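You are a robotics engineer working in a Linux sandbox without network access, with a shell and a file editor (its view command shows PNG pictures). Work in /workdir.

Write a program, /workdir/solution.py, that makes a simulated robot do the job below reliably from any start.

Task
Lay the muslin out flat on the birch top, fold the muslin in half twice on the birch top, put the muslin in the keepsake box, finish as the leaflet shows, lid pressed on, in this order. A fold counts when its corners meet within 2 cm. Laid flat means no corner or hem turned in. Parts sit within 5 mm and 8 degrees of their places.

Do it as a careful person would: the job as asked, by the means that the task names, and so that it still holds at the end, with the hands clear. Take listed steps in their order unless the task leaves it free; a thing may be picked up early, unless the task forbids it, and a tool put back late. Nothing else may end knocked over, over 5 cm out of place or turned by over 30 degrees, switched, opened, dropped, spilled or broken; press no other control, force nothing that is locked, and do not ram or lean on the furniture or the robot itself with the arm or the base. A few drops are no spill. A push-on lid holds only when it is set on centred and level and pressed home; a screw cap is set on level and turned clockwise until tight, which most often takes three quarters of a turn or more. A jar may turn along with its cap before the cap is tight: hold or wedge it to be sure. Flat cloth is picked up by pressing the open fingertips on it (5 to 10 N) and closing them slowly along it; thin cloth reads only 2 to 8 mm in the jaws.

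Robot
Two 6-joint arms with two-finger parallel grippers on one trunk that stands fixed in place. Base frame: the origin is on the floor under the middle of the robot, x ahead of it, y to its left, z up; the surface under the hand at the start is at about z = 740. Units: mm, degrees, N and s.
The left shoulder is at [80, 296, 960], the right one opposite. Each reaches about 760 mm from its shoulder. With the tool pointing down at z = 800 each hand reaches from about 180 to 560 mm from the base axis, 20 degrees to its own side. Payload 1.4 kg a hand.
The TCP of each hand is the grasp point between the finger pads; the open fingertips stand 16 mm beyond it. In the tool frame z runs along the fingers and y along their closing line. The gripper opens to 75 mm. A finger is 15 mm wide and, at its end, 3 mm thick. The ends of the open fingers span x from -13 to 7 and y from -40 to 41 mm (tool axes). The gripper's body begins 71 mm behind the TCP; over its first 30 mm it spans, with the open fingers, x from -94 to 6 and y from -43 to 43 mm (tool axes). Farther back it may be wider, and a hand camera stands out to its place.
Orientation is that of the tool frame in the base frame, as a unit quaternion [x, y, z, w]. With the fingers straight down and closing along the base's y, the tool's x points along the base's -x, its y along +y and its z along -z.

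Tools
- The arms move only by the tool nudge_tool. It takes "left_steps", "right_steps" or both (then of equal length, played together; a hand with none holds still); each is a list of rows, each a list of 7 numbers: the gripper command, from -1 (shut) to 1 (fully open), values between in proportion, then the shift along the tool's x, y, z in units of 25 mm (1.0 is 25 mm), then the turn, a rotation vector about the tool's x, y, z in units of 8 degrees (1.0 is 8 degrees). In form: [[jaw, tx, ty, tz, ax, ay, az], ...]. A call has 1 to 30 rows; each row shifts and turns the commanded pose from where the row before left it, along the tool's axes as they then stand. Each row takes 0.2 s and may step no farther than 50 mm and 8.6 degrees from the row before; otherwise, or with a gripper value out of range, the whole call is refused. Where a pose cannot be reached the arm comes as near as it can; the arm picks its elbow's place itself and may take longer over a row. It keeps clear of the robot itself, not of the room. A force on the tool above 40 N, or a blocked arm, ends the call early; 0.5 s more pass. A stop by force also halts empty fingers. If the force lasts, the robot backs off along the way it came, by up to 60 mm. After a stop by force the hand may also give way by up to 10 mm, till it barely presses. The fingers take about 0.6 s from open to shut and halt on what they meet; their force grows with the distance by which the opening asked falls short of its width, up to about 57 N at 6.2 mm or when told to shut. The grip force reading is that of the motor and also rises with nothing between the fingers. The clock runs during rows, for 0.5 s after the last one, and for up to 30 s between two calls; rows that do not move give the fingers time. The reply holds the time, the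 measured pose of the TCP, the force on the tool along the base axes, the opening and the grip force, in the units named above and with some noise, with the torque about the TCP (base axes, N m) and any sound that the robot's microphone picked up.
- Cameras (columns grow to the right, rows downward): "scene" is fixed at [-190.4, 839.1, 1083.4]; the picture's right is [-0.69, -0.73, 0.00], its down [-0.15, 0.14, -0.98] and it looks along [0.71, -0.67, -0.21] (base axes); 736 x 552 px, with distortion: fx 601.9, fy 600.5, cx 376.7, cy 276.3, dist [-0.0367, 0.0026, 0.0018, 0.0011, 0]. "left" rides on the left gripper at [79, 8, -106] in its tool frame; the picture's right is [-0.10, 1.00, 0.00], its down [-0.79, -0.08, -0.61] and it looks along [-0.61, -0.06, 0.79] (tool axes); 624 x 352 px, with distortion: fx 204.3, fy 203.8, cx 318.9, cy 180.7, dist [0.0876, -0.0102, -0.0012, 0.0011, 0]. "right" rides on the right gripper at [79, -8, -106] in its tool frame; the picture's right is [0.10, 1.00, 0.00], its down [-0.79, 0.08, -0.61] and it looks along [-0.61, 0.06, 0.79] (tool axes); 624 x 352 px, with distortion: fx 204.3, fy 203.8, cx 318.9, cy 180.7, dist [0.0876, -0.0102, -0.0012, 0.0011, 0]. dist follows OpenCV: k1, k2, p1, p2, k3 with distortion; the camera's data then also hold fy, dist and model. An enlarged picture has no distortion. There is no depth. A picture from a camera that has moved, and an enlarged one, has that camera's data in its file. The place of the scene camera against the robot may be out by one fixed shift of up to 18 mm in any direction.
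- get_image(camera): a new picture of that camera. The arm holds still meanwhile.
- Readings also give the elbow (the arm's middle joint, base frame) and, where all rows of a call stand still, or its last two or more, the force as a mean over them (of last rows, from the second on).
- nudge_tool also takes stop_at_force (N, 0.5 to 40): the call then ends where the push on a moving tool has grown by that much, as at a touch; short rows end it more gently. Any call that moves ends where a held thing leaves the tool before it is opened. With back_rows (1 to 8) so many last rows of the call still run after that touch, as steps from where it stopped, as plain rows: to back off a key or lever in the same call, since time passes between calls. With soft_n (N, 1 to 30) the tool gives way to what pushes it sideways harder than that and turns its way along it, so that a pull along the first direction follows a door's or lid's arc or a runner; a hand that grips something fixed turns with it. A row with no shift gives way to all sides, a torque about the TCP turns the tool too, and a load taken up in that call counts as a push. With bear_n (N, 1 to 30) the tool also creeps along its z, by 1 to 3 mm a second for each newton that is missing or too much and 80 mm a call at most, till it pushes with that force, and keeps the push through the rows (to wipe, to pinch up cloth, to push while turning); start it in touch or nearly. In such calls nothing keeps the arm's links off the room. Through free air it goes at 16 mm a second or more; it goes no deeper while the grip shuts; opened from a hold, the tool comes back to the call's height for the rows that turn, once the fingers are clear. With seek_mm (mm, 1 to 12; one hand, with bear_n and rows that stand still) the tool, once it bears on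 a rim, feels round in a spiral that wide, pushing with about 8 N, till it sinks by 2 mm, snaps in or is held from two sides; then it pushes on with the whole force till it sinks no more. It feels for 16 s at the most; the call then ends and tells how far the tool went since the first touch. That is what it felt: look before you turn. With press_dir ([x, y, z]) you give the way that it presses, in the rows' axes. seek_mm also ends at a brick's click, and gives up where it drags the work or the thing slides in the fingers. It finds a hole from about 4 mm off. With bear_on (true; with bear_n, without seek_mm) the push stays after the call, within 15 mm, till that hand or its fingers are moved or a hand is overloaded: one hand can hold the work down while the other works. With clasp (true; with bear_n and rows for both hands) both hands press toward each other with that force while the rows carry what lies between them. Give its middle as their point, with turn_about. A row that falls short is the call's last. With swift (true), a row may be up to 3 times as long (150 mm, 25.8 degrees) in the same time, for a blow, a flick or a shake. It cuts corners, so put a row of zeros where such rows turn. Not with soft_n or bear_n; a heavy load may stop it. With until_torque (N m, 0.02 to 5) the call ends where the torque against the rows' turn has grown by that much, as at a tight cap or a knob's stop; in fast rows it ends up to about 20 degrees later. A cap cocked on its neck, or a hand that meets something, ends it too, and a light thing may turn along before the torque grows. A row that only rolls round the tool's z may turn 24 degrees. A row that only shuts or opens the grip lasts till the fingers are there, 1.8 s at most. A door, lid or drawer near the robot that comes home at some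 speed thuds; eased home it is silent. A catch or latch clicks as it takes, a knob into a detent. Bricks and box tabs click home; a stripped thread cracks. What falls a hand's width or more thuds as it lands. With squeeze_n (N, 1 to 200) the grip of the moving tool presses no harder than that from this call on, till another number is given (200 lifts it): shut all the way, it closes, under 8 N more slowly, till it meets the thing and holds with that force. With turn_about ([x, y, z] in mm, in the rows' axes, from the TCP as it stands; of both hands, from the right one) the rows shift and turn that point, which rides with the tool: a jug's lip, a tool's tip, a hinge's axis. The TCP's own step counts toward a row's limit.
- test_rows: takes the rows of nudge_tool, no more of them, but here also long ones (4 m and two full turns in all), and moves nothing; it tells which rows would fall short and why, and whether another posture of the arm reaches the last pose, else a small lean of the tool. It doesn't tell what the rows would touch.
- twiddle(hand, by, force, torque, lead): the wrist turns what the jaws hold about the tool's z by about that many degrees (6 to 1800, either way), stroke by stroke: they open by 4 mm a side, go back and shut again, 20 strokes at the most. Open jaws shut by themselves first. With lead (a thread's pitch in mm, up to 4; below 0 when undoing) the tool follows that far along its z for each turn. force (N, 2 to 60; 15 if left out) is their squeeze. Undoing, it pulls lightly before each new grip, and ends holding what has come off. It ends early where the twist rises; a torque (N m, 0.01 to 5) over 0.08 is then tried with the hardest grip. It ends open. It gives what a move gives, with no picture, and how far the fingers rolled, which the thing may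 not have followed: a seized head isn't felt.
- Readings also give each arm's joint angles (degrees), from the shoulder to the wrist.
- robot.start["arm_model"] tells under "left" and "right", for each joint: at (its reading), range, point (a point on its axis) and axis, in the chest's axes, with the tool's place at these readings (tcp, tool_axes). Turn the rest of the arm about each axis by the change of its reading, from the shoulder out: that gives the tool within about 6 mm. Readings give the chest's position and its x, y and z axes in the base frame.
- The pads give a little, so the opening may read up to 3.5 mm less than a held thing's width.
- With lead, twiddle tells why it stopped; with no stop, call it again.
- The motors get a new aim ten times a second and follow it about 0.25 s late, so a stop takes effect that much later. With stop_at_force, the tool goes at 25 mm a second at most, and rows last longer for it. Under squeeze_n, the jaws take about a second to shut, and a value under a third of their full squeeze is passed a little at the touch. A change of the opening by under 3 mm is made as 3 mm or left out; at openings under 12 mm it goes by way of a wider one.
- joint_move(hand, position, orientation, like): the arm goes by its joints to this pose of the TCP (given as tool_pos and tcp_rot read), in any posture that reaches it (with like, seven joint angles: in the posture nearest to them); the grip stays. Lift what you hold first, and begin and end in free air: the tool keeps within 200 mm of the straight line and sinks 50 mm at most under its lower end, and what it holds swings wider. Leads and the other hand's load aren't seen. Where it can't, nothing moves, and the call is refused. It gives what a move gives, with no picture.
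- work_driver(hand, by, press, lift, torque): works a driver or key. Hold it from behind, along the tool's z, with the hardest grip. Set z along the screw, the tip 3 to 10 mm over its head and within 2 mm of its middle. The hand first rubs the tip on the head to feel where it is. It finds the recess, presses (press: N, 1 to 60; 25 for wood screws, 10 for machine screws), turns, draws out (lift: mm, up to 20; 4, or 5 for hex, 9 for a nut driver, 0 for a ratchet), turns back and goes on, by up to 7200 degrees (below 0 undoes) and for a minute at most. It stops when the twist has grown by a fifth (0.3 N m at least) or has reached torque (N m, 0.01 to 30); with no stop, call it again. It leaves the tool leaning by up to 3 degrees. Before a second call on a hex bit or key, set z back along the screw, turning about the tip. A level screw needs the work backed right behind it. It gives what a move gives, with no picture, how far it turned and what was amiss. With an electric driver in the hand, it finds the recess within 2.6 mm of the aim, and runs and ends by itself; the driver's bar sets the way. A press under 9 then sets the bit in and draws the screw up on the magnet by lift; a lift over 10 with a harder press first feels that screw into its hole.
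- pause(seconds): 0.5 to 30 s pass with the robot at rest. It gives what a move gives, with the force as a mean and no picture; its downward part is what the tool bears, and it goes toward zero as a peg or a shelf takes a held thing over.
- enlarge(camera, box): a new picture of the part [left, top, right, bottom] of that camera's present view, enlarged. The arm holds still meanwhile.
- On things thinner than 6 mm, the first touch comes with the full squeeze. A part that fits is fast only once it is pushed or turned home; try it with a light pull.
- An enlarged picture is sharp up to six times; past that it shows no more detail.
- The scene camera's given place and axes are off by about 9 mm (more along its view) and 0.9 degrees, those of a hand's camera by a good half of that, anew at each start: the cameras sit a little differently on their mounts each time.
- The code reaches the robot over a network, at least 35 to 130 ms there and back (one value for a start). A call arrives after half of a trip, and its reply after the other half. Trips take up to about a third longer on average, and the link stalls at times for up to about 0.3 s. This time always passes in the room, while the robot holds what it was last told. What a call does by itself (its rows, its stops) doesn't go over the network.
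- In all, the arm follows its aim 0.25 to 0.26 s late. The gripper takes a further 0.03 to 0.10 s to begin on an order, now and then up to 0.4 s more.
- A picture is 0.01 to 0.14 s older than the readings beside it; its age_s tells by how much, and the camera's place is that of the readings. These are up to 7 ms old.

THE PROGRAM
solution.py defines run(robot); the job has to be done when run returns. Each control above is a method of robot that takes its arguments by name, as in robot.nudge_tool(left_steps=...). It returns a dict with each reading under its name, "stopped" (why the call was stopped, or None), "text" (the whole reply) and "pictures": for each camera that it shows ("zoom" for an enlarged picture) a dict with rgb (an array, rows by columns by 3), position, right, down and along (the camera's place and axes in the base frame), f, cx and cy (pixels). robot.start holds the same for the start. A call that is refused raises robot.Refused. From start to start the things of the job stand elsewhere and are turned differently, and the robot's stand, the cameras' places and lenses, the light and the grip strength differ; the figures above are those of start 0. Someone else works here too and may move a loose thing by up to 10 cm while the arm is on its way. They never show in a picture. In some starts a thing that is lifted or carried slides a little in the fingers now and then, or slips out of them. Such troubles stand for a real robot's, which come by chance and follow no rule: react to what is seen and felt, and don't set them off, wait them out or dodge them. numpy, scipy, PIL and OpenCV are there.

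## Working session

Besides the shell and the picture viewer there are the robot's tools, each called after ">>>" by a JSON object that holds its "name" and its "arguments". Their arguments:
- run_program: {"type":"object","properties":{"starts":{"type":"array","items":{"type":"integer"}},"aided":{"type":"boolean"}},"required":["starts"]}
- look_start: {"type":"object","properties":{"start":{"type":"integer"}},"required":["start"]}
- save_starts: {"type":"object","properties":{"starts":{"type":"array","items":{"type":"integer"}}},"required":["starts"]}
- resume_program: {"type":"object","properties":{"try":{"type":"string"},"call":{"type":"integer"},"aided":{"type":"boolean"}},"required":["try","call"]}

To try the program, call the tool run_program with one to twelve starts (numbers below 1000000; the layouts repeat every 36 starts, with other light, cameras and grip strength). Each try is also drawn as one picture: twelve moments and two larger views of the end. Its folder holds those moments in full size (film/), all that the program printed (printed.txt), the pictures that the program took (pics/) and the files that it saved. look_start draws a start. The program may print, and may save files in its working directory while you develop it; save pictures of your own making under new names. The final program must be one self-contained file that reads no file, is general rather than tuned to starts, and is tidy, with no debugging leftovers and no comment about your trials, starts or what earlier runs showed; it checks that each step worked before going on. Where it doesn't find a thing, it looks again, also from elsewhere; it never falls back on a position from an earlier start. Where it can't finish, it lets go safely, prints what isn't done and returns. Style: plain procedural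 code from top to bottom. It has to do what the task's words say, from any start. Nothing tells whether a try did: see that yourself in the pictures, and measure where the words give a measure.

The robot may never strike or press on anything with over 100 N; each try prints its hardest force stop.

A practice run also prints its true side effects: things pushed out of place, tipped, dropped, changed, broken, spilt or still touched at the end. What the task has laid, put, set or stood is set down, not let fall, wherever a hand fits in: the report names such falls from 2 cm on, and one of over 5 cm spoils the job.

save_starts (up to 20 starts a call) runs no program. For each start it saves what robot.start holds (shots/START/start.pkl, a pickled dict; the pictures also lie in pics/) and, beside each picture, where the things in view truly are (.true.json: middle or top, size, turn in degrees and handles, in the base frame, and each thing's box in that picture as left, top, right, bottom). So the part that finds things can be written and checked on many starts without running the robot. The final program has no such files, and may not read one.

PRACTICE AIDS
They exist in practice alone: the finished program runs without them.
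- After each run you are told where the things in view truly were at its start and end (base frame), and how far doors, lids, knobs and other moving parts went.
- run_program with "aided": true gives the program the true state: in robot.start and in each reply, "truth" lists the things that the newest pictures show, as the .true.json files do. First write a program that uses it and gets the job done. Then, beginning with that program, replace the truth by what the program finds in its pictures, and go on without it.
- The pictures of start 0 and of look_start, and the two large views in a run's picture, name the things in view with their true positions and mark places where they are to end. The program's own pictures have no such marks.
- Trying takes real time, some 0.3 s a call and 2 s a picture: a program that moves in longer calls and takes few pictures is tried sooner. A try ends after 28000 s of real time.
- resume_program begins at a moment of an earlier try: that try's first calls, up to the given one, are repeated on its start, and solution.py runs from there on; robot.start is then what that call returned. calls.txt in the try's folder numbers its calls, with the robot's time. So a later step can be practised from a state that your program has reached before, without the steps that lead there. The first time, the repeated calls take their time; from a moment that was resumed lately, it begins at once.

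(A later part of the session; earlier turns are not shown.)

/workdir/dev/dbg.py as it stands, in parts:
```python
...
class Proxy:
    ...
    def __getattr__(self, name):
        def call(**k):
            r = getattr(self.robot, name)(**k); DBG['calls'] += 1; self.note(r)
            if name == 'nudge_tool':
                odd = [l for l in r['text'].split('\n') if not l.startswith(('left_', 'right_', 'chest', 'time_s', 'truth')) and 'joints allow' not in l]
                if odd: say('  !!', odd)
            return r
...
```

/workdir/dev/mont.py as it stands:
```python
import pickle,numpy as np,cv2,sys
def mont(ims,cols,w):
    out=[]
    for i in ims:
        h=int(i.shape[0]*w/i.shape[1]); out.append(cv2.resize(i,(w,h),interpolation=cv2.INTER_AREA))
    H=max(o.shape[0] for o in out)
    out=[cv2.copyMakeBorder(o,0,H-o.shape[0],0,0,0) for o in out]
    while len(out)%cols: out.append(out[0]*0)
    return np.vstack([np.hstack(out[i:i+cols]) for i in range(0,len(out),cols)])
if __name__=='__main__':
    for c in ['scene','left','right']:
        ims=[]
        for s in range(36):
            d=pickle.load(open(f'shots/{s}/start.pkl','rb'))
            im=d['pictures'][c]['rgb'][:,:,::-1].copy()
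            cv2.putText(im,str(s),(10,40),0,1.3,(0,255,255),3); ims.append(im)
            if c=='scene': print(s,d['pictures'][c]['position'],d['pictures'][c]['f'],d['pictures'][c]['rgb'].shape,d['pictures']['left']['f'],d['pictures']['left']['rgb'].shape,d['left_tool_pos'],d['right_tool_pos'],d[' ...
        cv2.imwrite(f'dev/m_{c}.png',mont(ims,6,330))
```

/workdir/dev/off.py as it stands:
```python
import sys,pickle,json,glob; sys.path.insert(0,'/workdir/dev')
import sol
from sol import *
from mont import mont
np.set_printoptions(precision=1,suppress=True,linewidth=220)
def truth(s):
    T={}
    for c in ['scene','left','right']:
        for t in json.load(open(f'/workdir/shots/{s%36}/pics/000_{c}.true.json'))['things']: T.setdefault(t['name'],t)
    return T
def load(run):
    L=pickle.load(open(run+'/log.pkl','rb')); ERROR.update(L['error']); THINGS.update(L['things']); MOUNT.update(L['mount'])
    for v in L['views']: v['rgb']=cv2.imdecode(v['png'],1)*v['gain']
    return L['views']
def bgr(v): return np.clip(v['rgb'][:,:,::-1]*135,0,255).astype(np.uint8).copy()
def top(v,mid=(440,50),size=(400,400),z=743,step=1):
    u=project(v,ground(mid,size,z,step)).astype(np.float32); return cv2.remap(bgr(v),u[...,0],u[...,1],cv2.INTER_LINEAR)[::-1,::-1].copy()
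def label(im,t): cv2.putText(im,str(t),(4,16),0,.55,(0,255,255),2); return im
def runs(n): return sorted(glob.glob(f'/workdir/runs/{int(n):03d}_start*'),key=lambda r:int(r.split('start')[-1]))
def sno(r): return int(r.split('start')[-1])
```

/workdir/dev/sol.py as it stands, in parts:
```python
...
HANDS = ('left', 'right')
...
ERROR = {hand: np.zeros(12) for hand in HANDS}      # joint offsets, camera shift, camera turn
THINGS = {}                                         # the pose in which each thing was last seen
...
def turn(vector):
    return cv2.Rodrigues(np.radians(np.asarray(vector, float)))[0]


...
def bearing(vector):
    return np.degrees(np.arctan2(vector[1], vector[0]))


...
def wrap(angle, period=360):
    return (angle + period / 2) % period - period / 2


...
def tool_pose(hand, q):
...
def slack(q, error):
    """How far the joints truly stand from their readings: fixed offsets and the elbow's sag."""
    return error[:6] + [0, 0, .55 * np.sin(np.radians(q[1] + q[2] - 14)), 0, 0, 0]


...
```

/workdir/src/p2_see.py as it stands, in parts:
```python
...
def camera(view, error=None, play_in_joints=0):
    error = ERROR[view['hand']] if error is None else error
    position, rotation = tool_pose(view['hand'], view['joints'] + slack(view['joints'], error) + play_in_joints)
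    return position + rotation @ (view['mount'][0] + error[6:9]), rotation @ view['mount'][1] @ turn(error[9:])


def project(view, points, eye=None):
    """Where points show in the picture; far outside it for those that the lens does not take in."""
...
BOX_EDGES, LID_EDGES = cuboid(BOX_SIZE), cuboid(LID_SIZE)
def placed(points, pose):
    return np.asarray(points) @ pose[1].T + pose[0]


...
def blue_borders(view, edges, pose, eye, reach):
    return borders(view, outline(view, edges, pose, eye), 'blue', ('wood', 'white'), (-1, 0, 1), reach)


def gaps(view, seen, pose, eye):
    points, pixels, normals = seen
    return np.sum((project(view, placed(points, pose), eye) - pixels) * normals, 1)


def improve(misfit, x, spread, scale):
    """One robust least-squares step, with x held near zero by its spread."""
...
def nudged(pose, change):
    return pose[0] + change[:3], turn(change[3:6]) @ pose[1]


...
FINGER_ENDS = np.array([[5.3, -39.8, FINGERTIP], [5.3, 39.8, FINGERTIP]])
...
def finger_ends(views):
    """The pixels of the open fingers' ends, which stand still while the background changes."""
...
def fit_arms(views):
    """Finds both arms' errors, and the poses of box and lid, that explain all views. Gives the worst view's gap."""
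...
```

>>> {"name": "run_program", "arguments": {"starts": [0,5,8,12,15,17,22,24,26,31,33,34], "aided": true}}

```text
start 0: the program ran to its end; ended at 64 s after 48 calls; force stops 0; side effects: none; picture: runs/010_start0/film.png
truly, at the start (base frame, mm): muslin middle [444.0, 51.0, 758.0], its own corners [[354.0, 88.0, 747.0], [394.0, 5.0, 741.0], [508.0, -1.0, 742.0], [453.0, 124.0, 741.0]], 21% lying open; birch top top [536.0, -5.0, 740.0], turned -90.0 degrees; keepsake box inside top [375.0, 315.0, 744.0], turned -90.0 degrees; little tray middle [563.0, -230.0, 756.0], turned -98.0 degrees; tooth tin middle [582.0, -390.0, 757.0], turned 61.0 degrees; toy brick middle [463.0, -378.0, 758.0], turned -91.0 degrees; keepsake lid middle [376.0, -148.0, 769.0], turned -102.0 degrees; room light switch middle [300.0, -483.0, 1150.0], slid to -0.0 (shut 0.0, open 4.0); keepsake box middle [375.0, 315.0, 775.0], turned -90.0 degrees; lid board middle [434.0, -245.0, 743.0], turned -98.0 degrees
truly, at the end (base frame, mm): muslin middle [444.0, 51.0, 758.0], its own corners [[354.0, 88.0, 747.0], [394.0, 5.0, 741.0], [508.0, -1.0, 742.0], [453.0, 124.0, 741.0]], 21% lying open; birch top top [536.0, -5.0, 740.0], turned -90.0 degrees; little tray middle [563.0, -230.0, 756.0], turned -98.0 degrees; tooth tin middle [582.0, -390.0, 757.0], turned 61.0 degrees; toy brick middle [463.0, -378.0, 758.0], turned -91.0 degrees; keepsake lid middle [376.0, -148.0, 769.0], turned -102.0 degrees; keepsake box middle [375.0, 315.0, 775.0], turned -90.0 degrees; room light switch middle [300.0, -483.0, 1150.0], slid to -0.0 (shut 0.0, open 4.0); lid board middle [434.0, -245.0, 743.0], turned -98.0 degrees
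truly, parts that move: room light switch slides from 0 (shut) to 4 (open) mm: -0 at the start, -0 to -0 on the way, -0 at the end

start 5: the program ran to its end; ended at 64 s after 48 calls; force stops 0; side effects: none; picture: runs/010_start5/film.png
truly, at the start (base frame, mm): muslin middle [499.0, -53.0, 762.0], its own corners [[408.0, -51.0, 745.0], [457.0, -103.0, 741.0], [556.0, -121.0, 747.0], [508.0, 37.0, 741.0]], 21% lying open; birch top top [536.0, -105.0, 740.0], turned -90.0 degrees; keepsake box inside top [375.0, 215.0, 744.0], turned -90.0 degrees; little tray middle [582.0, -334.0, 756.0], turned -92.0 degrees; tooth tin middle [530.0, -485.0, 758.0], turned 79.0 degrees; toy brick middle [609.0, -488.0, 758.0], turned 168.0 degrees; keepsake lid middle [389.0, -266.0, 769.0], turned 14.0 degrees; keepsake box middle [375.0, 215.0, 775.0], turned -90.0 degrees; lid board middle [455.0, -361.0, 743.0], turned -92.0 degrees
truly, at the end (base frame, mm): muslin middle [499.0, -53.0, 762.0], its own corners [[408.0, -51.0, 745.0], [457.0, -103.0, 741.0], [556.0, -121.0, 747.0], [508.0, 37.0, 741.0]], 21% lying open; keepsake box inside top [375.0, 215.0, 744.0], turned -90.0 degrees; little tray middle [582.0, -334.0, 756.0], turned -92.0 degrees; tooth tin middle [530.0, -485.0, 758.0], turned 79.0 degrees; toy brick middle [609.0, -488.0, 758.0], turned 168.0 degrees; keepsake lid middle [389.0, -266.0, 769.0], turned 14.0 degrees; keepsake box middle [375.0, 215.0, 775.0], turned -90.0 degrees; lid board middle [455.0, -361.0, 743.0], turned -92.0 degrees

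start 8: the program ran to its end; ended at 62 s after 48 calls; force stops 0; side effects: none; picture: runs/010_start8/film.png
truly, at the start (base frame, mm): muslin middle [442.0, 42.0, 759.0], its own corners [[354.0, 62.0, 745.0], [389.0, 0.0, 741.0], [499.0, -11.0, 741.0], [450.0, 140.0, 741.0]], 22% lying open; birch top top [536.0, -5.0, 740.0], turned -90.0 degrees; keepsake box inside top [375.0, 315.0, 744.0], turned -90.0 degrees; little tray middle [590.0, -187.0, 756.0], turned 88.0 degrees; tooth tin middle [554.0, -401.0, 758.0], turned -119.0 degrees; toy brick middle [599.0, -337.0, 758.0], turned -117.0 degrees; keepsake lid middle [413.0, -205.0, 769.0], turned 0.0 degrees; keepsake box middle [375.0, 315.0, 775.0], turned -90.0 degrees; lid board middle [461.0, -268.0, 743.0], turned -91.0 degrees
truly, at the end (base frame, mm): muslin middle [442.0, 42.0, 759.0], its own corners [[354.0, 62.0, 745.0], [389.0, 0.0, 741.0], [499.0, -11.0, 741.0], [450.0, 140.0, 741.0]], 22% lying open; birch top top [536.0, -5.0, 740.0], turned -90.0 degrees; little tray middle [590.0, -187.0, 756.0], turned 88.0 degrees; tooth tin middle [554.0, -401.0, 758.0], turned -119.0 degrees; toy brick middle [599.0, -337.0, 758.0], turned -117.0 degrees; keepsake lid middle [413.0, -205.0, 769.0], turned 0.0 degrees; keepsake box middle [375.0, 315.0, 775.0], turned -90.0 degrees; room light switch middle [300.0, -483.0, 1150.0], slid to -0.0 (shut 0.0, open 4.0); lid board middle [461.0, -268.0, 743.0], turned -91.0 degrees
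truly, parts that move: room light switch slides from 0 (shut) to 4 (open) mm: -0 at the start, -0 to -0 on the way, -0 at the end

start 12: the program ran to its end; ended at 63 s after 48 calls; force stops 0; side effects: none; picture: runs/010_start12/film.png
truly, at the start (base frame, mm): muslin middle [470.0, 42.0, 763.0], its own corners [[390.0, 89.0, 741.0], [411.0, -9.0, 740.0], [523.0, 19.0, 741.0], [496.0, 148.0, 741.0]], 23% lying open; birch top top [536.0, -5.0, 740.0], turned -90.0 degrees; keepsake box inside top [375.0, 315.0, 744.0], turned -90.0 degrees; little tray middle [580.0, -253.0, 756.0], turned -91.0 degrees; tooth tin middle [574.0, -395.0, 758.0], turned -91.0 degrees; toy brick middle [472.0, -402.0, 758.0], turned -91.0 degrees; keepsake lid middle [403.0, -177.0, 769.0], turned -72.0 degrees; room light switch middle [300.0, -483.0, 1150.0], slid to -0.0 (shut 0.0, open 4.0); keepsake box middle [375.0, 315.0, 775.0], turned -90.0 degrees; lid board middle [454.0, -283.0, 743.0], turned -91.0 degrees
truly, at the end (base frame, mm): muslin middle [470.0, 42.0, 763.0], its own corners [[390.0, 89.0, 741.0], [411.0, -9.0, 740.0], [523.0, 19.0, 741.0], [496.0, 148.0, 741.0]], 23% lying open; keepsake box inside top [375.0, 315.0, 744.0], turned -90.0 degrees; little tray middle [580.0, -253.0, 756.0], turned -91.0 degrees; tooth tin middle [574.0, -395.0, 758.0], turned -91.0 degrees; toy brick middle [472.0, -402.0, 758.0], turned -91.0 degrees; keepsake lid middle [403.0, -177.0, 769.0], turned -72.0 degrees; keepsake box middle [375.0, 315.0, 775.0], turned -90.0 degrees; room light switch middle [300.0, -483.0, 1150.0], slid to -0.0 (shut 0.0, open 4.0); lid board middle [454.0, -283.0, 743.0], turned -91.0 degrees
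truly, parts that move: room light switch slides from 0 (shut) to 4 (open) mm: -0 at the start, -0 to -0 on the way, -0 at the end

start 15: the program ran to its end; ended at 63 s after 48 calls; force stops 0; side effects: none; picture: runs/010_start15/film.png
truly, at the start (base frame, mm): muslin middle [418.0, 49.0, 760.0], its own corners [[330.0, 61.0, 746.0], [362.0, 12.0, 741.0], [499.0, -8.0, 741.0], [436.0, 132.0, 741.0]], 24% lying open; birch top top [486.0, -5.0, 740.0], turned -90.0 degrees; keepsake box inside top [325.0, 315.0, 744.0], turned -90.0 degrees; little tray middle [532.0, -231.0, 756.0], turned 86.0 degrees; tooth tin middle [491.0, -408.0, 758.0], turned -28.0 degrees; toy brick middle [400.0, -401.0, 758.0], turned -76.0 degrees; keepsake lid middle [344.0, -251.0, 769.0], turned -87.0 degrees; room light switch middle [250.0, -483.0, 1150.0], slid to -0.0 (shut 0.0, open 4.0); keepsake box middle [325.0, 315.0, 775.0], turned -90.0 degrees; lid board middle [393.0, -274.0, 743.0], turned -87.0 degrees; pink baby t-shirt middle [691.0, 88.0, 770.0], its own corners (two of the hem, then the upper outer ends) [[631.0, 52.0, 742.0], [672.0, 73.0, 741.0], [767.0, 38.0, 744.0], [648.0, 179.0, 741.0]], the middle of its top edge [766.0, 132.0, 749.0], 24% lying open; leaflet middle [696.0, -280.0, 873.0], turned -91.0 degrees
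truly, at the end (base frame, mm): muslin middle [418.0, 49.0, 760.0], its own corners [[330.0, 61.0, 746.0], [362.0, 12.0, 741.0], [499.0, -8.0, 741.0], [436.0, 132.0, 741.0]], 24% lying open; birch top top [486.0, -5.0, 740.0], turned -90.0 degrees; little tray middle [532.0, -231.0, 756.0], turned 86.0 degrees; tooth tin middle [491.0, -408.0, 758.0], turned -28.0 degrees; toy brick middle [400.0, -401.0, 758.0], turned -76.0 degrees; keepsake lid middle [344.0, -251.0, 769.0], turned -87.0 degrees; keepsake box middle [325.0, 315.0, 775.0], turned -90.0 degrees; lid board middle [393.0, -274.0, 743.0], turned -87.0 degrees; leaflet middle [696.0, -280.0, 873.0], turned -91.0 degrees
truly, parts that move: room light switch slides from 0 (shut) to 4 (open) mm: -0 at the start, -0 to -0 on the way, -0 at the end

start 17: the program ran to its end; ended at 63 s after 48 calls; force stops 0; side effects: none; picture: runs/010_start17/film.png
truly, at the start (base frame, mm): muslin middle [408.0, 51.0, 759.0], its own corners [[330.0, 84.0, 741.0], [356.0, 11.0, 741.0], [471.0, 33.0, 741.0], [458.0, 151.0, 741.0]], 23% lying open; birch top top [486.0, -5.0, 740.0], turned -90.0 degrees; keepsake box inside top [325.0, 315.0, 744.0], turned -90.0 degrees; little tray middle [510.0, -227.0, 756.0], turned -88.0 degrees; tooth tin middle [531.0, -374.0, 758.0], turned -132.0 degrees; toy brick middle [408.0, -381.0, 758.0], turned -88.0 degrees; keepsake lid middle [311.0, -178.0, 769.0], turned -174.0 degrees; keepsake box middle [325.0, 315.0, 775.0], turned -90.0 degrees; lid board middle [385.0, -262.0, 743.0], turned -88.0 degrees; pink baby t-shirt middle [691.0, 88.0, 770.0], its own corners (two of the hem, then the upper outer ends) [[631.0, 52.0, 742.0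], [672.0, 73.0, 741.0], [767.0, 38.0, 744.0], [648.0, 179.0, 741.0]], the middle of its top edge [766.0, 132.0, 749.0], 24% lying open; leaflet middle [690.0, -258.0, 873.0], turned -89.0 degrees
truly, at the end (base frame, mm): muslin middle [408.0, 51.0, 759.0], its own corners [[330.0, 84.0, 741.0], [356.0, 11.0, 741.0], [471.0, 33.0, 741.0], [458.0, 151.0, 741.0]], 23% lying open; birch top top [486.0, -5.0, 740.0], turned -90.0 degrees; keepsake box inside top [325.0, 315.0, 744.0], turned -90.0 degrees; little tray middle [510.0, -227.0, 756.0], turned -88.0 degrees; tooth tin middle [531.0, -374.0, 758.0], turned -132.0 degrees; toy brick middle [408.0, -381.0, 758.0], turned -88.0 degrees; keepsake lid middle [311.0, -178.0, 769.0], turned -174.0 degrees; keepsake box middle [325.0, 315.0, 775.0], turned -90.0 degrees; lid board middle [385.0, -262.0, 743.0], turned -88.0 degrees; leaflet middle [690.0, -258.0, 873.0], turned -89.0 degrees
truly, parts that move: room light switch slides from 0 (shut) to 4 (open) mm: -0 at the start, -0 to -0 on the way, -0 at the end

start 22: the program ran to its end; ended at 64 s after 48 calls; force stops 0; side effects: none; picture: runs/010_start22/film.png
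truly, at the start (base frame, mm): muslin middle [480.0, 44.0, 760.0], its own corners [[392.0, 55.0, 746.0], [423.0, 11.0, 741.0], [543.0, -6.0, 742.0], [512.0, 146.0, 741.0]], 23% lying open; birch top top [536.0, -5.0, 740.0], turned -90.0 degrees; keepsake box inside top [375.0, 315.0, 744.0], turned -90.0 degrees; little tray middle [582.0, -243.0, 756.0], turned -89.0 degrees; tooth tin middle [545.0, -422.0, 756.0], turned -76.0 degrees; toy brick middle [389.0, -373.0, 758.0], turned -166.0 degrees; keepsake lid middle [369.0, -190.0, 768.0], turned -80.0 degrees; lid board middle [456.0, -277.0, 743.0], turned -89.0 degrees; keepsake box middle [375.0, 315.0, 775.0], turned -90.0 degrees
truly, at the end (base frame, mm): muslin middle [480.0, 44.0, 760.0], its own corners [[392.0, 55.0, 746.0], [423.0, 11.0, 741.0], [543.0, -6.0, 742.0], [512.0, 146.0, 741.0]], 23% lying open; keepsake box inside top [375.0, 315.0, 744.0], turned -90.0 degrees; little tray middle [582.0, -243.0, 756.0], turned -89.0 degrees; tooth tin middle [545.0, -422.0, 756.0], turned -76.0 degrees; toy brick middle [389.0, -373.0, 758.0], turned -166.0 degrees; keepsake lid middle [369.0, -190.0, 768.0], turned -80.0 degrees; keepsake box middle [375.0, 315.0, 775.0], turned -90.0 degrees; room light switch middle [300.0, -483.0, 1150.0], slid to -0.0 (shut 0.0, open 4.0); lid board middle [456.0, -277.0, 743.0], turned -89.0 degrees
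truly, parts that move: room light switch slides from 0 (shut) to 4 (open) mm: -0 at the start, -0 to -0 on the way, -0 at the end

start 24: the program ran to its end; ended at 64 s after 48 calls; force stops 0; side effects: none; picture: runs/010_start24/film.png
truly, at the start (base frame, mm): muslin middle [409.0, -50.0, 759.0], its own corners [[326.0, 11.0, 745.0], [357.0, -77.0, 742.0], [435.0, -159.0, 741.0], [426.0, 24.0, 740.0]], 24% lying open; keepsake box inside top [375.0, 215.0, 744.0], turned -90.0 degrees; little tray middle [568.0, -363.0, 756.0], turned -98.0 degrees; tooth tin middle [547.0, -517.0, 758.0], turned -102.0 degrees; toy brick middle [487.0, -509.0, 758.0], turned 159.0 degrees; keepsake lid middle [394.0, -347.0, 769.0], turned -98.0 degrees; room light switch middle [300.0, -583.0, 1150.0], slid to -0.0 (shut 0.0, open 4.0); keepsake box middle [375.0, 215.0, 775.0], turned -90.0 degrees; lid board middle [438.0, -378.0, 743.0], turned -98.0 degrees
truly, at the end (base frame, mm): muslin middle [409.0, -50.0, 759.0], its own corners [[326.0, 11.0, 745.0], [357.0, -77.0, 742.0], [435.0, -159.0, 741.0], [426.0, 24.0, 740.0]], 24% lying open; birch top top [536.0, -105.0, 740.0], turned -90.0 degrees; keepsake box inside top [375.0, 215.0, 744.0], turned -90.0 degrees; little tray middle [568.0, -363.0, 756.0], turned -98.0 degrees; tooth tin middle [547.0, -517.0, 758.0], turned -102.0 degrees; toy brick middle [487.0, -509.0, 758.0], turned 159.0 degrees; keepsake lid middle [394.0, -347.0, 769.0], turned -98.0 degrees; keepsake box middle [375.0, 215.0, 775.0], turned -90.0 degrees; lid board middle [438.0, -378.0, 743.0], turned -98.0 degrees; room light switch middle [300.0, -583.0, 1150.0], slid to -0.0 (shut 0.0, open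 4.0)
truly, parts that move: room light switch slides from 0 (shut) to 4 (open) mm: -0 at the start, -0 to -0 on the way, -0 at the end

start 26: the program ran to its end; ended at 64 s after 48 calls; force stops 0; side effects: none; picture: runs/010_start26/film.png
truly, at the start (base frame, mm): muslin middle [486.0, 31.0, 763.0], its own corners [[399.0, 41.0, 744.0], [445.0, -4.0, 741.0], [539.0, -44.0, 748.0], [494.0, 129.0, 743.0]], 21% lying open; birch top top [536.0, -5.0, 740.0], turned -90.0 degrees; keepsake box inside top [375.0, 315.0, 744.0], turned -90.0 degrees; little tray middle [599.0, -212.0, 755.0], turned 87.0 degrees; tooth tin middle [599.0, -374.0, 757.0], turned -76.0 degrees; toy brick middle [502.0, -390.0, 758.0], turned -15.0 degrees; keepsake lid middle [388.0, -153.0, 769.0], turned 66.0 degrees; keepsake box middle [375.0, 315.0, 775.0], turned -90.0 degrees; lid board middle [433.0, -262.0, 743.0], turned -90.0 degrees; pink baby t-shirt middle [741.0, 88.0, 770.0], its own corners (two of the hem, then the upper outer ends) [[681.0, 52.0, 742.0], [722.0, 73.0, 741.0], [817.0, 38.0, 744.0], [698.0, 179.0, 741.0]], the middle of its top edge [816.0, 132.0, 749.0], 24% lying open
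truly, at the end (base frame, mm): muslin middle [486.0, 31.0, 763.0], its own corners [[399.0, 41.0, 744.0], [445.0, -4.0, 741.0], [539.0, -44.0, 748.0], [494.0, 129.0, 743.0]], 21% lying open; birch top top [536.0, -5.0, 740.0], turned -90.0 degrees; keepsake box inside top [375.0, 315.0, 744.0], turned -90.0 degrees; little tray middle [599.0, -212.0, 755.0], turned 87.0 degrees; tooth tin middle [599.0, -374.0, 757.0], turned -76.0 degrees; toy brick middle [502.0, -390.0, 758.0], turned -15.0 degrees; keepsake lid middle [388.0, -153.0, 769.0], turned 66.0 degrees; keepsake box middle [375.0, 315.0, 775.0], turned -90.0 degrees; lid board middle [433.0, -262.0, 743.0], turned -90.0 degrees

start 31: the program ran to its end; ended at 64 s after 48 calls; force stops 0; side effects: none; picture: runs/010_start31/film.png
truly, at the start (base frame, mm): muslin middle [441.0, 32.0, 762.0], its own corners [[361.0, 60.0, 741.0], [390.0, -15.0, 741.0], [501.0, -31.0, 741.0], [474.0, 121.0, 741.0]], 23% lying open; birch top top [536.0, -5.0, 740.0], turned -90.0 degrees; keepsake box inside top [375.0, 315.0, 744.0], turned -90.0 degrees; little tray middle [562.0, -208.0, 756.0], turned -82.0 degrees; tooth tin middle [590.0, -371.0, 758.0], turned -149.0 degrees; toy brick middle [471.0, -403.0, 752.0], turned 97.0 degrees; keepsake lid middle [390.0, -238.0, 769.0], turned -82.0 degrees; keepsake box middle [375.0, 315.0, 775.0], turned -90.0 degrees; lid board middle [441.0, -256.0, 743.0], turned -82.0 degrees
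truly, at the end (base frame, mm): muslin middle [441.0, 32.0, 762.0], its own corners [[361.0, 60.0, 741.0], [390.0, -15.0, 741.0], [501.0, -31.0, 741.0], [474.0, 121.0, 741.0]], 23% lying open; birch top top [536.0, -5.0, 740.0], turned -90.0 degrees; little tray middle [562.0, -208.0, 756.0], turned -82.0 degrees; tooth tin middle [590.0, -371.0, 758.0], turned -149.0 degrees; toy brick middle [471.0, -403.0, 752.0], turned 97.0 degrees; keepsake lid middle [390.0, -238.0, 769.0], turned -82.0 degrees; keepsake box middle [375.0, 315.0, 775.0], turned -90.0 degrees; room light switch middle [300.0, -483.0, 1150.0], slid to -0.0 (shut 0.0, open 4.0); lid board middle [441.0, -256.0, 743.0], turned -82.0 degrees
truly, parts that move: room light switch slides from 0 (shut) to 4 (open) mm: -0 at the start, -0 to -0 on the way, -0 at the end

start 33: the program ran to its end; ended at 63 s after 48 calls; force stops 0; side effects: none; picture: runs/010_start33/film.png
truly, at the start (base frame, mm): muslin middle [388.0, 41.0, 758.0], its own corners [[286.0, 65.0, 744.0], [332.0, -32.0, 741.0], [446.0, -41.0, 742.0], [432.0, 124.0, 741.0]], 27% lying open; birch top top [436.0, -5.0, 740.0], turned -90.0 degrees; keepsake box inside top [275.0, 315.0, 744.0], turned -90.0 degrees; little tray middle [465.0, -157.0, 756.0], turned -91.0 degrees; tooth tin middle [466.0, -319.0, 758.0], turned -78.0 degrees; toy brick middle [326.0, -409.0, 756.0], turned -111.0 degrees; keepsake lid middle [266.0, -228.0, 769.0], turned -173.0 degrees; keepsake box middle [275.0, 315.0, 775.0], turned -90.0 degrees; lid board middle [338.0, -264.0, 743.0], turned -90.0 degrees; pink baby t-shirt middle [641.0, 88.0, 770.0], its own corners (two of the hem, then the upper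 outer ends) [[581.0, 52.0, 742.0], [622.0, 73.0, 741.0], [717.0, 38.0, 744.0], [598.0, 179.0, 741.0]], the middle of its top edge [716.0, 132.0, 749.0], 24% lying open; leaflet middle [641.0, -280.0, 873.0], turned -90.0 degrees; leaflet middle [649.0, 470.0, 873.0], turned -90.0 degrees
truly, at the end (base frame, mm): muslin middle [388.0, 41.0, 758.0], its own corners [[286.0, 65.0, 744.0], [332.0, -32.0, 741.0], [446.0, -41.0, 742.0], [432.0, 124.0, 741.0]], 27% lying open; birch top top [436.0, -5.0, 740.0], turned -90.0 degrees; little tray middle [465.0, -157.0, 756.0], turned -91.0 degrees; tooth tin middle [466.0, -319.0, 758.0], turned -78.0 degrees; toy brick middle [326.0, -409.0, 756.0], turned -111.0 degrees; keepsake lid middle [266.0, -228.0, 769.0], turned -173.0 degrees; keepsake box middle [275.0, 315.0, 775.0], turned -90.0 degrees; lid board middle [338.0, -264.0, 743.0], turned -90.0 degrees; leaflet middle [641.0, -280.0, 873.0], turned -90.0 degrees; leaflet middle [649.0, 470.0, 873.0], turned -90.0 degrees
truly, parts that move: room light switch slides from 0 (shut) to 4 (open) mm: -0 at the start, -0 to -0 on the way, -0 at the end

start 34: the program ran to its end; ended at 64 s after 48 calls; force stops 0; side effects: none; picture: runs/010_start34/film.png
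truly, at the start (base frame, mm): muslin middle [390.0, 26.0, 761.0], its own corners [[302.0, 54.0, 744.0], [347.0, -12.0, 741.0], [471.0, -22.0, 742.0], [399.0, 136.0, 741.0]], 24% lying open; birch top top [436.0, -5.0, 740.0], turned -90.0 degrees; keepsake box inside top [275.0, 315.0, 744.0], turned -90.0 degrees; little tray middle [492.0, -262.0, 756.0], turned -91.0 degrees; tooth tin middle [492.0, -417.0, 758.0], turned -119.0 degrees; toy brick middle [387.0, -440.0, 756.0], turned -176.0 degrees; keepsake lid middle [321.0, -204.0, 769.0], turned 84.0 degrees; room light switch middle [200.0, -483.0, 1150.0], slid to -0.0 (shut 0.0, open 4.0); lid board middle [366.0, -292.0, 743.0], turned -91.0 degrees; keepsake box middle [275.0, 315.0, 775.0], turned -90.0 degrees; leaflet middle [649.0, -275.0, 873.0], turned -90.0 degrees; pink baby t-shirt middle [641.0, 88.0, 770.0], its own corners (two of the hem, then the upper outer ends) [[581.0, 52.0, 742.0], [622.0, 73.0, 741.0], [717.0, 38.0, 744.0], [598.0, 179.0, 741.0]], the middle of its top edge [716.0, 132.0, 749.0], 24% lying open
truly, at the end (base frame, mm): muslin middle [390.0, 26.0, 761.0], its own corners [[302.0, 54.0, 744.0], [347.0, -12.0, 741.0], [471.0, -22.0, 742.0], [399.0, 136.0, 741.0]], 24% lying open; birch top top [436.0, -5.0, 740.0], turned -90.0 degrees; keepsake box inside top [275.0, 315.0, 744.0], turned -90.0 degrees; little tray middle [492.0, -262.0, 756.0], turned -91.0 degrees; tooth tin middle [492.0, -417.0, 758.0], turned -119.0 degrees; toy brick middle [387.0, -440.0, 756.0], turned -176.0 degrees; keepsake lid middle [321.0, -204.0, 769.0], turned 84.0 degrees; keepsake box middle [275.0, 315.0, 775.0], turned -90.0 degrees; lid board middle [366.0, -292.0,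 743.0], turned -91.0 degrees; room light switch middle [200.0, -483.0, 1150.0], slid to -0.0 (shut 0.0, open 4.0); leaflet middle [649.0, -275.0, 873.0], turned -90.0 degrees; leaflet middle [649.0, 470.0, 873.0], turned -90.0 degrees
truly, parts that move: room light switch slides from 0 (shut) to 4 (open) mm: -0 at the start, -0 to -0 on the way, -0 at the end
```

```bash
cd /workdir; cat > dev/t6.py <<'E'
from off import *
import time
for r in runs(10):
    V=load(r); T=truth(sno(r)); t=time.time(); g=fit_arms(V[2:16]); b,l=THINGS['box'],THINGS['lid']
    print(sno(r),round(g,2),round(time.time()-t,1),'box',b[0]-[*T['keepsake box']['centre'][:2],740],round(bearing(b[1][:,0]),1),'lid',placed([0,0,23.5],l)-T['keepsake lid']['centre'],round(wrap(bearing(l[1][:,0])-T['keepsake lid']['yaw'],90),1),round(np.degrees(np.arccos(l[1][2,2])),1),T['keepsake lid']['tilt'],'|',ERROR['left'][:9],ERROR['right'][:9])
E
cd dev; OMP_NUM_THREADS=1 python3 t6.py; grep -h '!!\|real' ../runs/010*/out.txt | sort | uniq -c
```

```text
0 0.18 3.1 box [ 1.9 -5.   0.9] -1.0 lid [-6.1 -6.5  2.4] -0.9 2.5 2 | [-0.2 -0.3 -0.3 -0.3  1.3  1.4 -0.4  3.4  0.3] [-2.3  2.  -1.9  3.2 -1.5 -1.7 10.9  7.7 -1.6]
5 0.1 2.9 box [ 1.1 -1.4 -0.2] -0.2 lid [-0.3 -3.  -1.2] -0.5 2.0 2 | [ 0.6  0.2 -0.6  0.2  1.8  1.7  1.3 -5.9 -5.5] [-0.3  0.6 -0.6  0.4  0.9 -0.4 -0.1 -1.3 -6.4]
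8 0.28 2.8 box [ 4.8 -1.1 -0.2] -0.6 lid [ 0.7 -3.5  0. ] -0.7 0.6 0 | [-0.3  0.2 -0.6 -1.6  0.1  1.6 -1.6 -4.3  0.5] [-0.1  1.2 -1.1  0.   1.8 -1.  -0.7 -6.8 -4.8]
12 0.11 3.0 box [ 2.4 -4.8 -0.1] -2.0 lid [-13.7  -6.4  -0.2] -1.6 0.3 0 | [-2.6  0.3 -0.6 -0.6 -2.3  3.1  1.2  5.  -3.6] [-1.3  0.7 -0.4  3.5  1.   0.7 -6.8 -0.9  4.3]
15 0.1 2.9 box [-25.6   6.    0.1] 1.5 lid [-10.2   5.5  -0.2] 1.3 0.2 0 | [ 1.8  0.2  0.4  5.1  0.4 -2.8 -4.1 -2.   6.1] [ 1.5  0.6  0.1  1.2  1.5  0.9 -1.9  0.6  4.2]
17 0.19 3.0 box [ 6.5 -2.8  0.3] -0.9 lid [-1.2 -3.7  0.6] -1.4 2.3 2 | [-1.6 -0.6  0.2 -2.6 -2.4 -3.2  3.   0.8 -2.7] [-0.8  1.7 -1.9  1.1  1.5  2.3 -3.8 -0.3 -3. ]
22 0.17 2.9 box [1.6 0.  0.5] -1.1 lid [-8.  -0.6  2. ] -1.5 2.2 2 | [ -0.9  -0.1  -0.4  -0.3  -0.9   2.2 -10.    5.8   7.6] [ -1.2   1.3  -1.5   3.    0.1   1.2   0.2  -2.5 -11. ]
24 0.09 3.0 box [  1.5 -11.6   0.2] -2.4 lid [-21.3 -13.8   0.2] -1.9 0.3 0 | [-2.2 -0.1 -0.4 -1.1  0.   0.4  4.5 -0.5 -9.8] [-2.8  0.3  0.2  3.7 -0.9 -2.7 -2.3 -2.1  1.4]
26 0.12 3.0 box [-11.9   9.9  -0.2] 1.8 lid [ 3.2  9.6 -0.3] 1.6 0.4 0 | [ 1.9  0.2 -0.2  2.2 -0.1  0.7 -0.3  1.9 -7.6] [ 2.4  0.2 -0.4 -2.4  2.9  5.   5.6 -1.2  7.2]
31 0.11 2.9 box [-10.8  14.7  -0.3] 1.7 lid [ 8.  13.5 -1.8] 1.5 0.3 0 | [ 1.6  0.5 -0.8  2.9 -2.2  0.2 -1.7 -0.8 -1.8] [ 1.2  0.7 -0.6 -2.7 -2.  -2.1 -1.4  3.9 -3. ]
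33 0.11 2.9 box [ 1.3 -3.6  0. ] -0.7 lid [-5.4 -4.7  1.2] -0.8 0.9 0 | [-0.   0.2 -0.4 -0.7  1.8 -0.7  4.6  2.1 -2.9] [-0.   1.1 -0.7  0.9  3.1  2.2 -2.  -2.8  2.1]
34 0.14 2.9 box [-5.1  3.6 -0.1] 0.2 lid [-3.6  2.9 -0.1] 0.6 0.5 0 | [-1.2  0.2 -0.3  0.8 -3.6  1.7  3.3 -1.   2.1] [-0.1  1.4 -1.2  0.7  0.1  2.3 -1.9  0.6  1.5]
      1 [1 t0]   !! ['head pan, tilt: [2.5, 61.4]']
      1 [11 t12]   !! ['head pan, tilt: [2.5, 61.4]']
      1 [13 t15]   !! ['head pan, tilt: [2.5, 61.4]']
      1 [15 t17]   !! ['head pan, tilt: [2.5, 61.4]']
      1 [17 t20]   !! ['head pan, tilt: [2.5, 61.4]']
      1 [18 t23]   !! ['head pan, tilt: [2.5, 61.4]']
      1 [2 t1]   !! ['head pan, tilt: [2.5, 61.4]']
      1 [20 t26]   !! ['head pan, tilt: [2.5, 61.4]']
      1 [22 t28]   !! ['head pan, tilt: [2.5, 61.4]']
      1 [24 t30]   !! ['head pan, tilt: [2.5, 61.4]']
      1 [26 t32]   !! ['head pan, tilt: [2.5, 61.4]']
      1 [28 t34]   !! ['head pan, tilt: [2.5, 61.4]']
      1 [3 t2]   !! ['head pan, tilt: [2.5, 61.4]']
      1 [30 t36]   !! ['head pan, tilt: [2.5, 61.4]']
      1 [32 t39]   !! ['head pan, tilt: [2.5, 61.4]']
      1 [33 t41]   !! ['head pan, tilt: [2.5, 61.4]']
      1 [35 t46]   !! ['head pan, tilt: [2.5, 61.4]']
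      1 [37 t47]   !! ['head pan, tilt: [2.5, 61.4]']
      1 [39 t49]   !! ['head pan, tilt: [2.5, 61.4]']
      1 [41 t51]   !! ['head pan, tilt: [2.5, 61.4]']
      1 [43 t54]   !! ['head pan, tilt: [2.5, 61.4]']
      1 [44 t56]   !! ['head pan, tilt: [2.5, 61.4]']
      1 [46 t59]   !! ['head pan, tilt: [2.5, 61.4]']
      1 [48 t60]   !! ['head pan, tilt: [2.5, 61.4]']
      1 [48 t62] end; real 122
      1 [48 t62] end; real 127
      1 [48 t63] end; real 101
      1 [48 t63] end; real 127
      1 [48 t63] end; real 98
      1 [48 t64] end; real 100
      2 [48 t64] end; real 103
      1 [48 t64] end; real 104
      1 [48 t64] end; real 125
      1 [48 t64] end; real 126
      1 [48 t64] end; real 128
      1 [5 t5]   !! ['head pan, tilt: [2.5, 61.4]']
      1 [7 t8]   !! ['head pan, tilt: [2.5, 61.4]']
      1 [9 t10]   !! ['head pan, tilt: [2.5, 61.4]']
```

```bash
cd /workdir; sed -i "s/'time_s', 'truth'))/'time_s', 'truth', 'head'))/" dev/dbg.py; cat > dev/t7.py <<'E'
from off import *
np.set_printoptions(precision=2)
_i=sol.improve
def imp(m,x,s,sc):
    for k in range(1 if sc>.7 else 3): x=_i(m,x,s,sc)
    e=m(x); J=np.array([m(x+n)-e for n in np.eye(len(x))*1e-3])/1e-3; w=.3/(sc**2+e**2); sd=np.sqrt(np.diag(np.linalg.inv((J*w)@J.T+np.diag(s**-2.))))
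    G['x']=x;G['sd']=sd; return x
G={}; sol.improve=imp
for r in [runs(10)[i] for i in (4,7,8)]:
    V=load(r); T=truth(sno(r)); g=fit_arms(V[2:16]); b,l=THINGS['box'],THINGS['lid']
    print(sno(r),round(g,2),'box',b[0]-[*T['keepsake box']['centre'][:2],740],round(bearing(b[1][:,0]),1),ERROR['left'],ERROR['right']); print(G['sd'][:36]); print(G['x'][36:].reshape(-1,6).T)
E
cd dev; OMP_NUM_THREADS=1 python3 t7.py
```

```text
15 0.1 box [-25.59   6.03   0.11] 1.5 [ 1.76  0.19  0.35  5.07  0.41 -2.76 -4.1  -2.    6.19 -0.39  0.11  0.11] [ 1.52  0.55  0.1   1.19  1.53  0.88 -1.91  0.6   4.29 -0.19  0.32  0.3 ]
[0.17 0.16 0.24 0.21 0.1  0.47 0.5  0.95 0.81 0.1  0.29 0.36 0.16 0.15 0.26 0.23 0.12 0.46 0.57 0.98 1.   0.1  0.29 0.36 0.83 0.77 0.61 0.01 0.01 0.15 0.97 0.81 0.84 0.13 0.14 0.16]
[[ 0.01  0.11 -0.06  0.17 -0.04 -0.03 -0.13 -0.15 -0.13 -0.11  0.19 -0.02  0.18  0.07]
 [-0.05 -0.02 -0.02  0.    0.04  0.05 -0.01  0.03  0.01  0.02  0.01  0.01  0.01 -0.08]
 [-0.05 -0.01 -0.03  0.04  0.05  0.06 -0.06  0.   -0.01  0.04  0.04  0.03 -0.01 -0.09]
 [-0.06  0.01 -0.03  0.1   0.09  0.08 -0.17 -0.03 -0.14  0.12  0.16  0.08 -0.12 -0.06]
 [-0.08  0.05  0.05 -0.01 -0.1  -0.09  0.17  0.07  0.06  0.01  0.03 -0.03  0.01 -0.14]
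 [ 0.07 -0.07 -0.04 -0.02  0.01  0.03  0.01  0.01  0.07  0.08 -0.01 -0.   -0.04 -0.1 ]]
24 0.09 box [  1.46 -11.61   0.16] -2.4 [-2.22 -0.14 -0.4  -1.08  0.03  0.39  4.49 -0.52 -9.85 -0.54  0.11 -0.05] [-2.79  0.31  0.18  3.66 -0.92 -2.74 -2.27 -2.07  1.45 -0.24 -0.05 -0.28]
[0.17 0.17 0.21 0.2  0.12 0.44 0.49 0.94 0.86 0.09 0.27 0.32 0.17 0.19 0.33 0.25 0.12 0.44 0.51 0.95 0.89 0.1  0.28 0.33 0.79 0.89 0.6  0.01 0.01 0.15 1.21 0.9  0.85 0.15 0.13 0.17]
[[-0.01  0.07 -0.11  0.25 -0.05 -0.04 -0.15 -0.1  -0.15 -0.08  0.16 -0.04  0.02  0.14]
 [-0.01 -0.06 -0.04 -0.03  0.07  0.06  0.01  0.01 -0.05  0.    0.05  0.04 -0.04 -0.01]
 [-0.   -0.04 -0.04  0.    0.03  0.04  0.01 -0.   -0.06  0.03  0.05  0.04 -0.04 -0.03]
 [ 0.02 -0.01 -0.04 -0.01 -0.01  0.02  0.03 -0.04 -0.16  0.17  0.1   0.08 -0.06 -0.08]
 [-0.05  0.    0.07  0.02 -0.07 -0.01  0.03 -0.08  0.09  0.04  0.06  0.06 -0.01 -0.16]
 [ 0.03 -0.06 -0.05 -0.06  0.06  0.05  0.03  0.07  0.03  0.05  0.01 -0.04 -0.06 -0.08]]
26 0.12 box [-11.91   9.89  -0.24] 1.8 [ 1.92  0.17 -0.23  2.16 -0.13  0.69 -0.29  1.97 -7.49 -0.53 -0.05  0.08] [ 2.36  0.2  -0.4  -2.39  2.87  5.02  5.62 -1.24  7.34 -0.21  0.09  0.23]
[0.17 0.17 0.24 0.22 0.11 0.48 0.58 1.09 0.93 0.11 0.29 0.36 0.16 0.15 0.26 0.22 0.11 0.46 0.55 1.   0.94 0.09 0.29 0.35 0.94 0.89 0.62 0.01 0.01 0.16 0.79 0.93 0.77 0.11 0.11 0.15]
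[[ 0.02  0.18 -0.07  0.24 -0.08 -0.04 -0.21 -0.03 -0.08 -0.1   0.11 -0.07  0.06  0.16]
 [-0.03 -0.02 -0.03 -0.    0.02  0.03  0.02  0.02  0.03 -0.02  0.   -0.   -0.02 -0.02]
 [-0.03 -0.01 -0.01  0.01  0.    0.03  0.01  0.03 -0.02  0.02  0.01  0.   -0.02 -0.02]
 [-0.05  0.03  0.04  0.05 -0.04  0.01 -0.03  0.04 -0.2   0.1   0.06  0.01 -0.03  0.01]
 [ 0.03 -0.02  0.11 -0.07 -0.12 -0.06  0.13  0.05  0.03 -0.03  0.07  0.02 -0.01 -0.11]
 [ 0.04 -0.11 -0.06 -0.03  0.05  0.11  0.    0.03  0.04  0.04 -0.01 -0.01 -0.02 -0.06]]
```

```bash
cd /workdir; cat > dev/t7.py <<'E'
from off import *
np.set_printoptions(precision=1)
def go(V,T,tb):
    fit_arms(V); P=[THINGS['box'],THINGS['lid']]
    seen=[]
    x0=np.r_[ERROR['left'],ERROR['right']]
    eyes=[camera(v) for v in V]
    seen=[[blue_borders(v,e,p,ey,6) for e,p in zip((BOX_EDGES,LID_EDGES),P)] for v,ey in zip(V,eyes)]
    own={h:[v for v in V if v['hand']==h] for h in HANDS}; ends={h:finger_ends(own[h]) for h in HANDS}
    arm=[2,2,2,3,3,3,6,6,6,.5,.5,.5]
    sp=np.r_[arm,arm,[.3,.3,.3,.01,.01,.2],[.4,.4,3,2,2,.3],[tb]*6,[.2,.08,.08,.15,.15,.15]*len(V)]
    l=T['keepsake lid'];ly=bearing(P[1][1][:,0])
    B=(np.r_[T['keepsake box']['centre'][:2],740],np.eye(3));L=(np.array(l['centre']),turn(Z*(ly+wrap(l['yaw']-ly,90))))
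    def mis(x):
        o=[];b=nudged(B,x[24:30]);l=nudged(L,x[30:36]);l=(placed([0,0,-23.5],l),l[1])
        for i,v in enumerate(V):
            k=HANDS.index(v['hand']);C,R=camera(v,x[12*k:12*k+12],x[42+6*i:48+6*i]);C=C+x[36+3*k:39+3*k]
            o+=[gaps(v,s,p,(C,R)) for s,p in zip(seen[i],(b,l))]
        for k,h in enumerate(HANDS):
            p,r=own[h][0]['mount'];e=x[12*k:];o.append((project(own[h][0],FINGER_ENDS,(p+e[6:9],r@turn(e[9:12])))-ends[h]).ravel())
        return np.concatenate(o)
    x=np.zeros(len(sp))
    for sc in(20,5,2,.6,.6,.6): x=improve(mis,x,sp,sc)
    return x,((x/sp)**2).sum(),np.median(abs(mis(x)))
for r in runs(10):
    V=load(r);T=truth(sno(r)); x,c,m=go(V[2:16],T,15); x2,c2,m2=go(V[2:16],T,.01)
    o=[]
    for k,h in enumerate(HANDS):
        q=V[k]['joints'];o+=[x[12*k:12*k+6],x[36+3*k:39+3*k],'tcp',tool_pose(h,q+slack(q,x[12*k:]))[0]+x[36+3*k:39+3*k]-tool_pose(h,q)[0]]
    print(sno(r),round(c),round(c2),*o)
E
cd dev; OMP_NUM_THREADS=1 python3 t7.py
```

```text
0 56 82 [ 0.2 -0.1 -0.9  0.2  1.2  1. ] [-0.7  2.8 -3.4] tcp [-0.7  0.9 -1.3] [-1.1  1.6 -2.4  3.9 -1.7 -1.6] [ 9.6 -0.6 -7.4] tcp [ 2.2  1.3 -4.7]
5 30 32 [ 0.6  0.3 -0.4  0.   1.7  1.6] [-1.8  1.9  2.7] tcp [-3.1  1.7  2. ] [-0.   0.6 -0.7  0.4  0.9 -0.3] [ 0.  -0.   1.2] tcp [-2.1 -2.1  0.1]
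8 34 30 [ 0.1  0.4 -0.4 -1.8 -0.   1.5] [-5.4 -0.9  3.1] tcp [ 1.5 -2.4 -0.4] [ 0.3  0.9 -1.3  0.4  1.8 -1.1] [-0.2  0.6 -3.2] tcp [ 0.1 -4.6 -3.4]
12 30 107 [-0.7  0.3 -0.4 -0.9 -2.4  3.2] [-2.6 -5.3  2.2] tcp [ 1.   0.4 -0.4] [ 0.4  0.7 -0.7  3.8  1.   0.6] [16.8 -3.9 -2.4] tcp [ 3.2  1.5 -0.8]
15 42 117 [ 0.   0.3  0.3  5.   0.3 -3. ] [24.2  2.1  1.1] tcp [0.9 6.3 1.5] [ 0.3  0.5 -0.   1.2  1.6  1.3] [ 9.  -0.7  0.4] tcp [ 0.9  0.2 -2.2]
17 39 60 [-0.8 -0.4  0.3 -2.7 -2.4 -3.3] [-7.2 -0.1  1.7] tcp [ 1.  -2.2 -1.7] [ 0.1  1.6 -2.3  1.6  1.4  2.4] [ 3.1 -1.2 -4.4] tcp [ 2.9 -3.1 -3.1]
22 46 71 [-0.3  0.2 -0.6 -0.3 -1.1  1.9] [-2.  -2.9  1.1] tcp [ 0.4 -0.7 -0.3] [ 0.2  1.2 -1.9  3.4  0.   1.4] [10.9 -8.1 -3.7] tcp [ 4.  -2.8 -0.8]
24 38 109 [ 0.   0.  -0.4 -1.1 -0.   0.3] [-5.5 -0.6  0.9] tcp [-1.7 -2.5 -0.5] [-0.5  0.1 -0.2  4.1 -0.9 -2.8] [18.4 -0.  -3.5] tcp [ 3.4  9.5 -2.4]
26 29 104 [ 0.1  0.2 -0.   1.9 -0.2  0.8] [10.6 -0.   2.3] tcp [1.  3.8 0.9] [ 0.5  0.2 -0.5 -2.3  2.9  5. ] [-8.4  1.3 -1. ] tcp [-2.1 -4.4 -2.3]
31 39 116 [-0.2  0.4 -0.8  2.9 -2.2  0.3] [ 9.8 -5.4 -0.1] tcp [-0.2  2.4  1.2] [-0.9  0.7 -0.4 -3.  -1.9 -2.3] [-11.3  -2.7   3.4] tcp [ 0.5 -8.2 -2.7]
33 33 47 [ 0.6  0.4 -0.3 -1.   1.7 -0.8] [-2.3  1.6  2.8] tcp [ 0.3 -1.6 -0.3] [ 0.8  1.  -1.1  1.3  3.1  2.4] [ 6.2  1.3 -3.7] tcp [ 1.8 -1.3 -3.5]
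34 29 56 [-1.2  0.3 -0.2  0.6 -3.6  1.8] [ 4.1 -3.4  2. ] tcp [ 2.9  4.5 -1. ] [-0.5  1.3 -1.3  1.   0.1  2. ] [ 2.6 -0.6 -3. ] tcp [ 0.9 -1.1 -5.1]
```

```bash
cd /workdir; python3 - <<'E'
s=open('dev/t7.py').read()
s=s.replace("def go(V,T,tb):","def go(V,T,tb,tt):").replace("[.2,.08,.08,.15,.15,.15]*len(V)]","[.2,.08,.08,.15,.15,.15]*len(V),[tt]*6]")
s=s.replace("C=C+x[36+3*k:39+3*k]","C=C+x[36+3*k:39+3*k]+tool_pose(v['hand'],v['joints'])[1]@x[-6:][3*k:3*k+3]")
s=s[:s.index("for r in runs")]+'''
for r in runs(10):
    V=load(r);T=truth(sno(r)); x,c,m=go(V[2:16],T,15,10); print(sno(r),round(c),x[36:42],x[-6:],x[6:9],x[18:21])
'''
open('dev/t7.py','w').write(s)
E
cd dev; OMP_NUM_THREADS=1 python3 t7.py
```

```text
0 56 [-0.4  2.9 -4.   9.7 -0.2 -8.7] [-0.2 -1.9 -1.8  9.3  0.5 -2.3] [-1.3  4.1  1.1] [ 1.6  7.6 -1.7]
5 29 [-1.5  2.   2.4  0.1 -0.   1. ] [ 1.1 -1.8 -2.9  0.5  2.1 -0.8] [-0.7 -4.7 -1.3] [-0.8 -2.8 -4.1]
8 33 [-6.  -0.6  4.9 -0.2  0.9 -4.8] [-0.6 -1.4  2.5 -1.8 -2.1 -3.6] [-2.1 -3.4  1.2] [ 0.8 -5.4 -2.3]
12 28 [-2.5 -5.4  2.1 16.7 -3.8 -3.1] [ 0.2  1.2 -0.6 -2.9 -0.2  3.2] [ 0.5  4.2 -1.7] [-3.9 -1.2 -0.1]
15 41 [23.7  2.2  1.9  9.  -0.6 -0.1] [-0.6 -0.4  4.7 -2.8 -0.5  2.8] [-4.1 -2.2  3.7] [0.6 1.1 2.7]
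17 39 [-6.8 -0.2  1.   3.1 -1.  -4.8] [ 0.2  0.1 -1.4  1.1 -1.3 -2.9] [ 2.1  0.5 -0.5] [-4.9  0.8 -1.5]
22 39 [-1.8 -2.9  0.7 11.2 -7.4 -5.7] [ -5.7   2.2   8.3   4.4  -0.7 -10.8] [-5.8  2.6  0.4] [-4.8 -1.1 -2.1]
24 36 [-5.5 -0.7  0.5 18.6 -0.4 -2.2] [ 3.6 -1.3 -5.6  0.9  0.9  0.3] [ 0.8  0.8 -3.8] [-3.1 -2.5  2.6]
26 27 [11.4 -0.1  1.1 -8.5  1.2 -0.8] [ 2.2  1.  -5.6  1.8  0.7  1. ] [-2.8  0.9 -1.8] [ 3.9 -1.7  6.5]
31 39 [  9.6  -5.3   0.1 -11.3  -2.6   2.4] [-0.7 -0.7  1.5 -0.1  1.4 -1.4] [-0.7  0.4 -2.7] [-1.8  3.  -0.2]
33 32 [-2.4  1.6  2.9  6.1  1.7 -4.7] [ 0.6 -0.1 -0.2 -5.3 -2.6  3.5] [ 3.2  1.7 -0.6] [ 3.4 -1.4 -2.5]
34 28 [ 4.4 -3.4  1.4  2.6 -0.  -4.3] [-1.   0.9 -0.1 -1.  -0.5 -2. ] [ 3.6 -1.3  3. ] [-1.   0.4  0.9]
```

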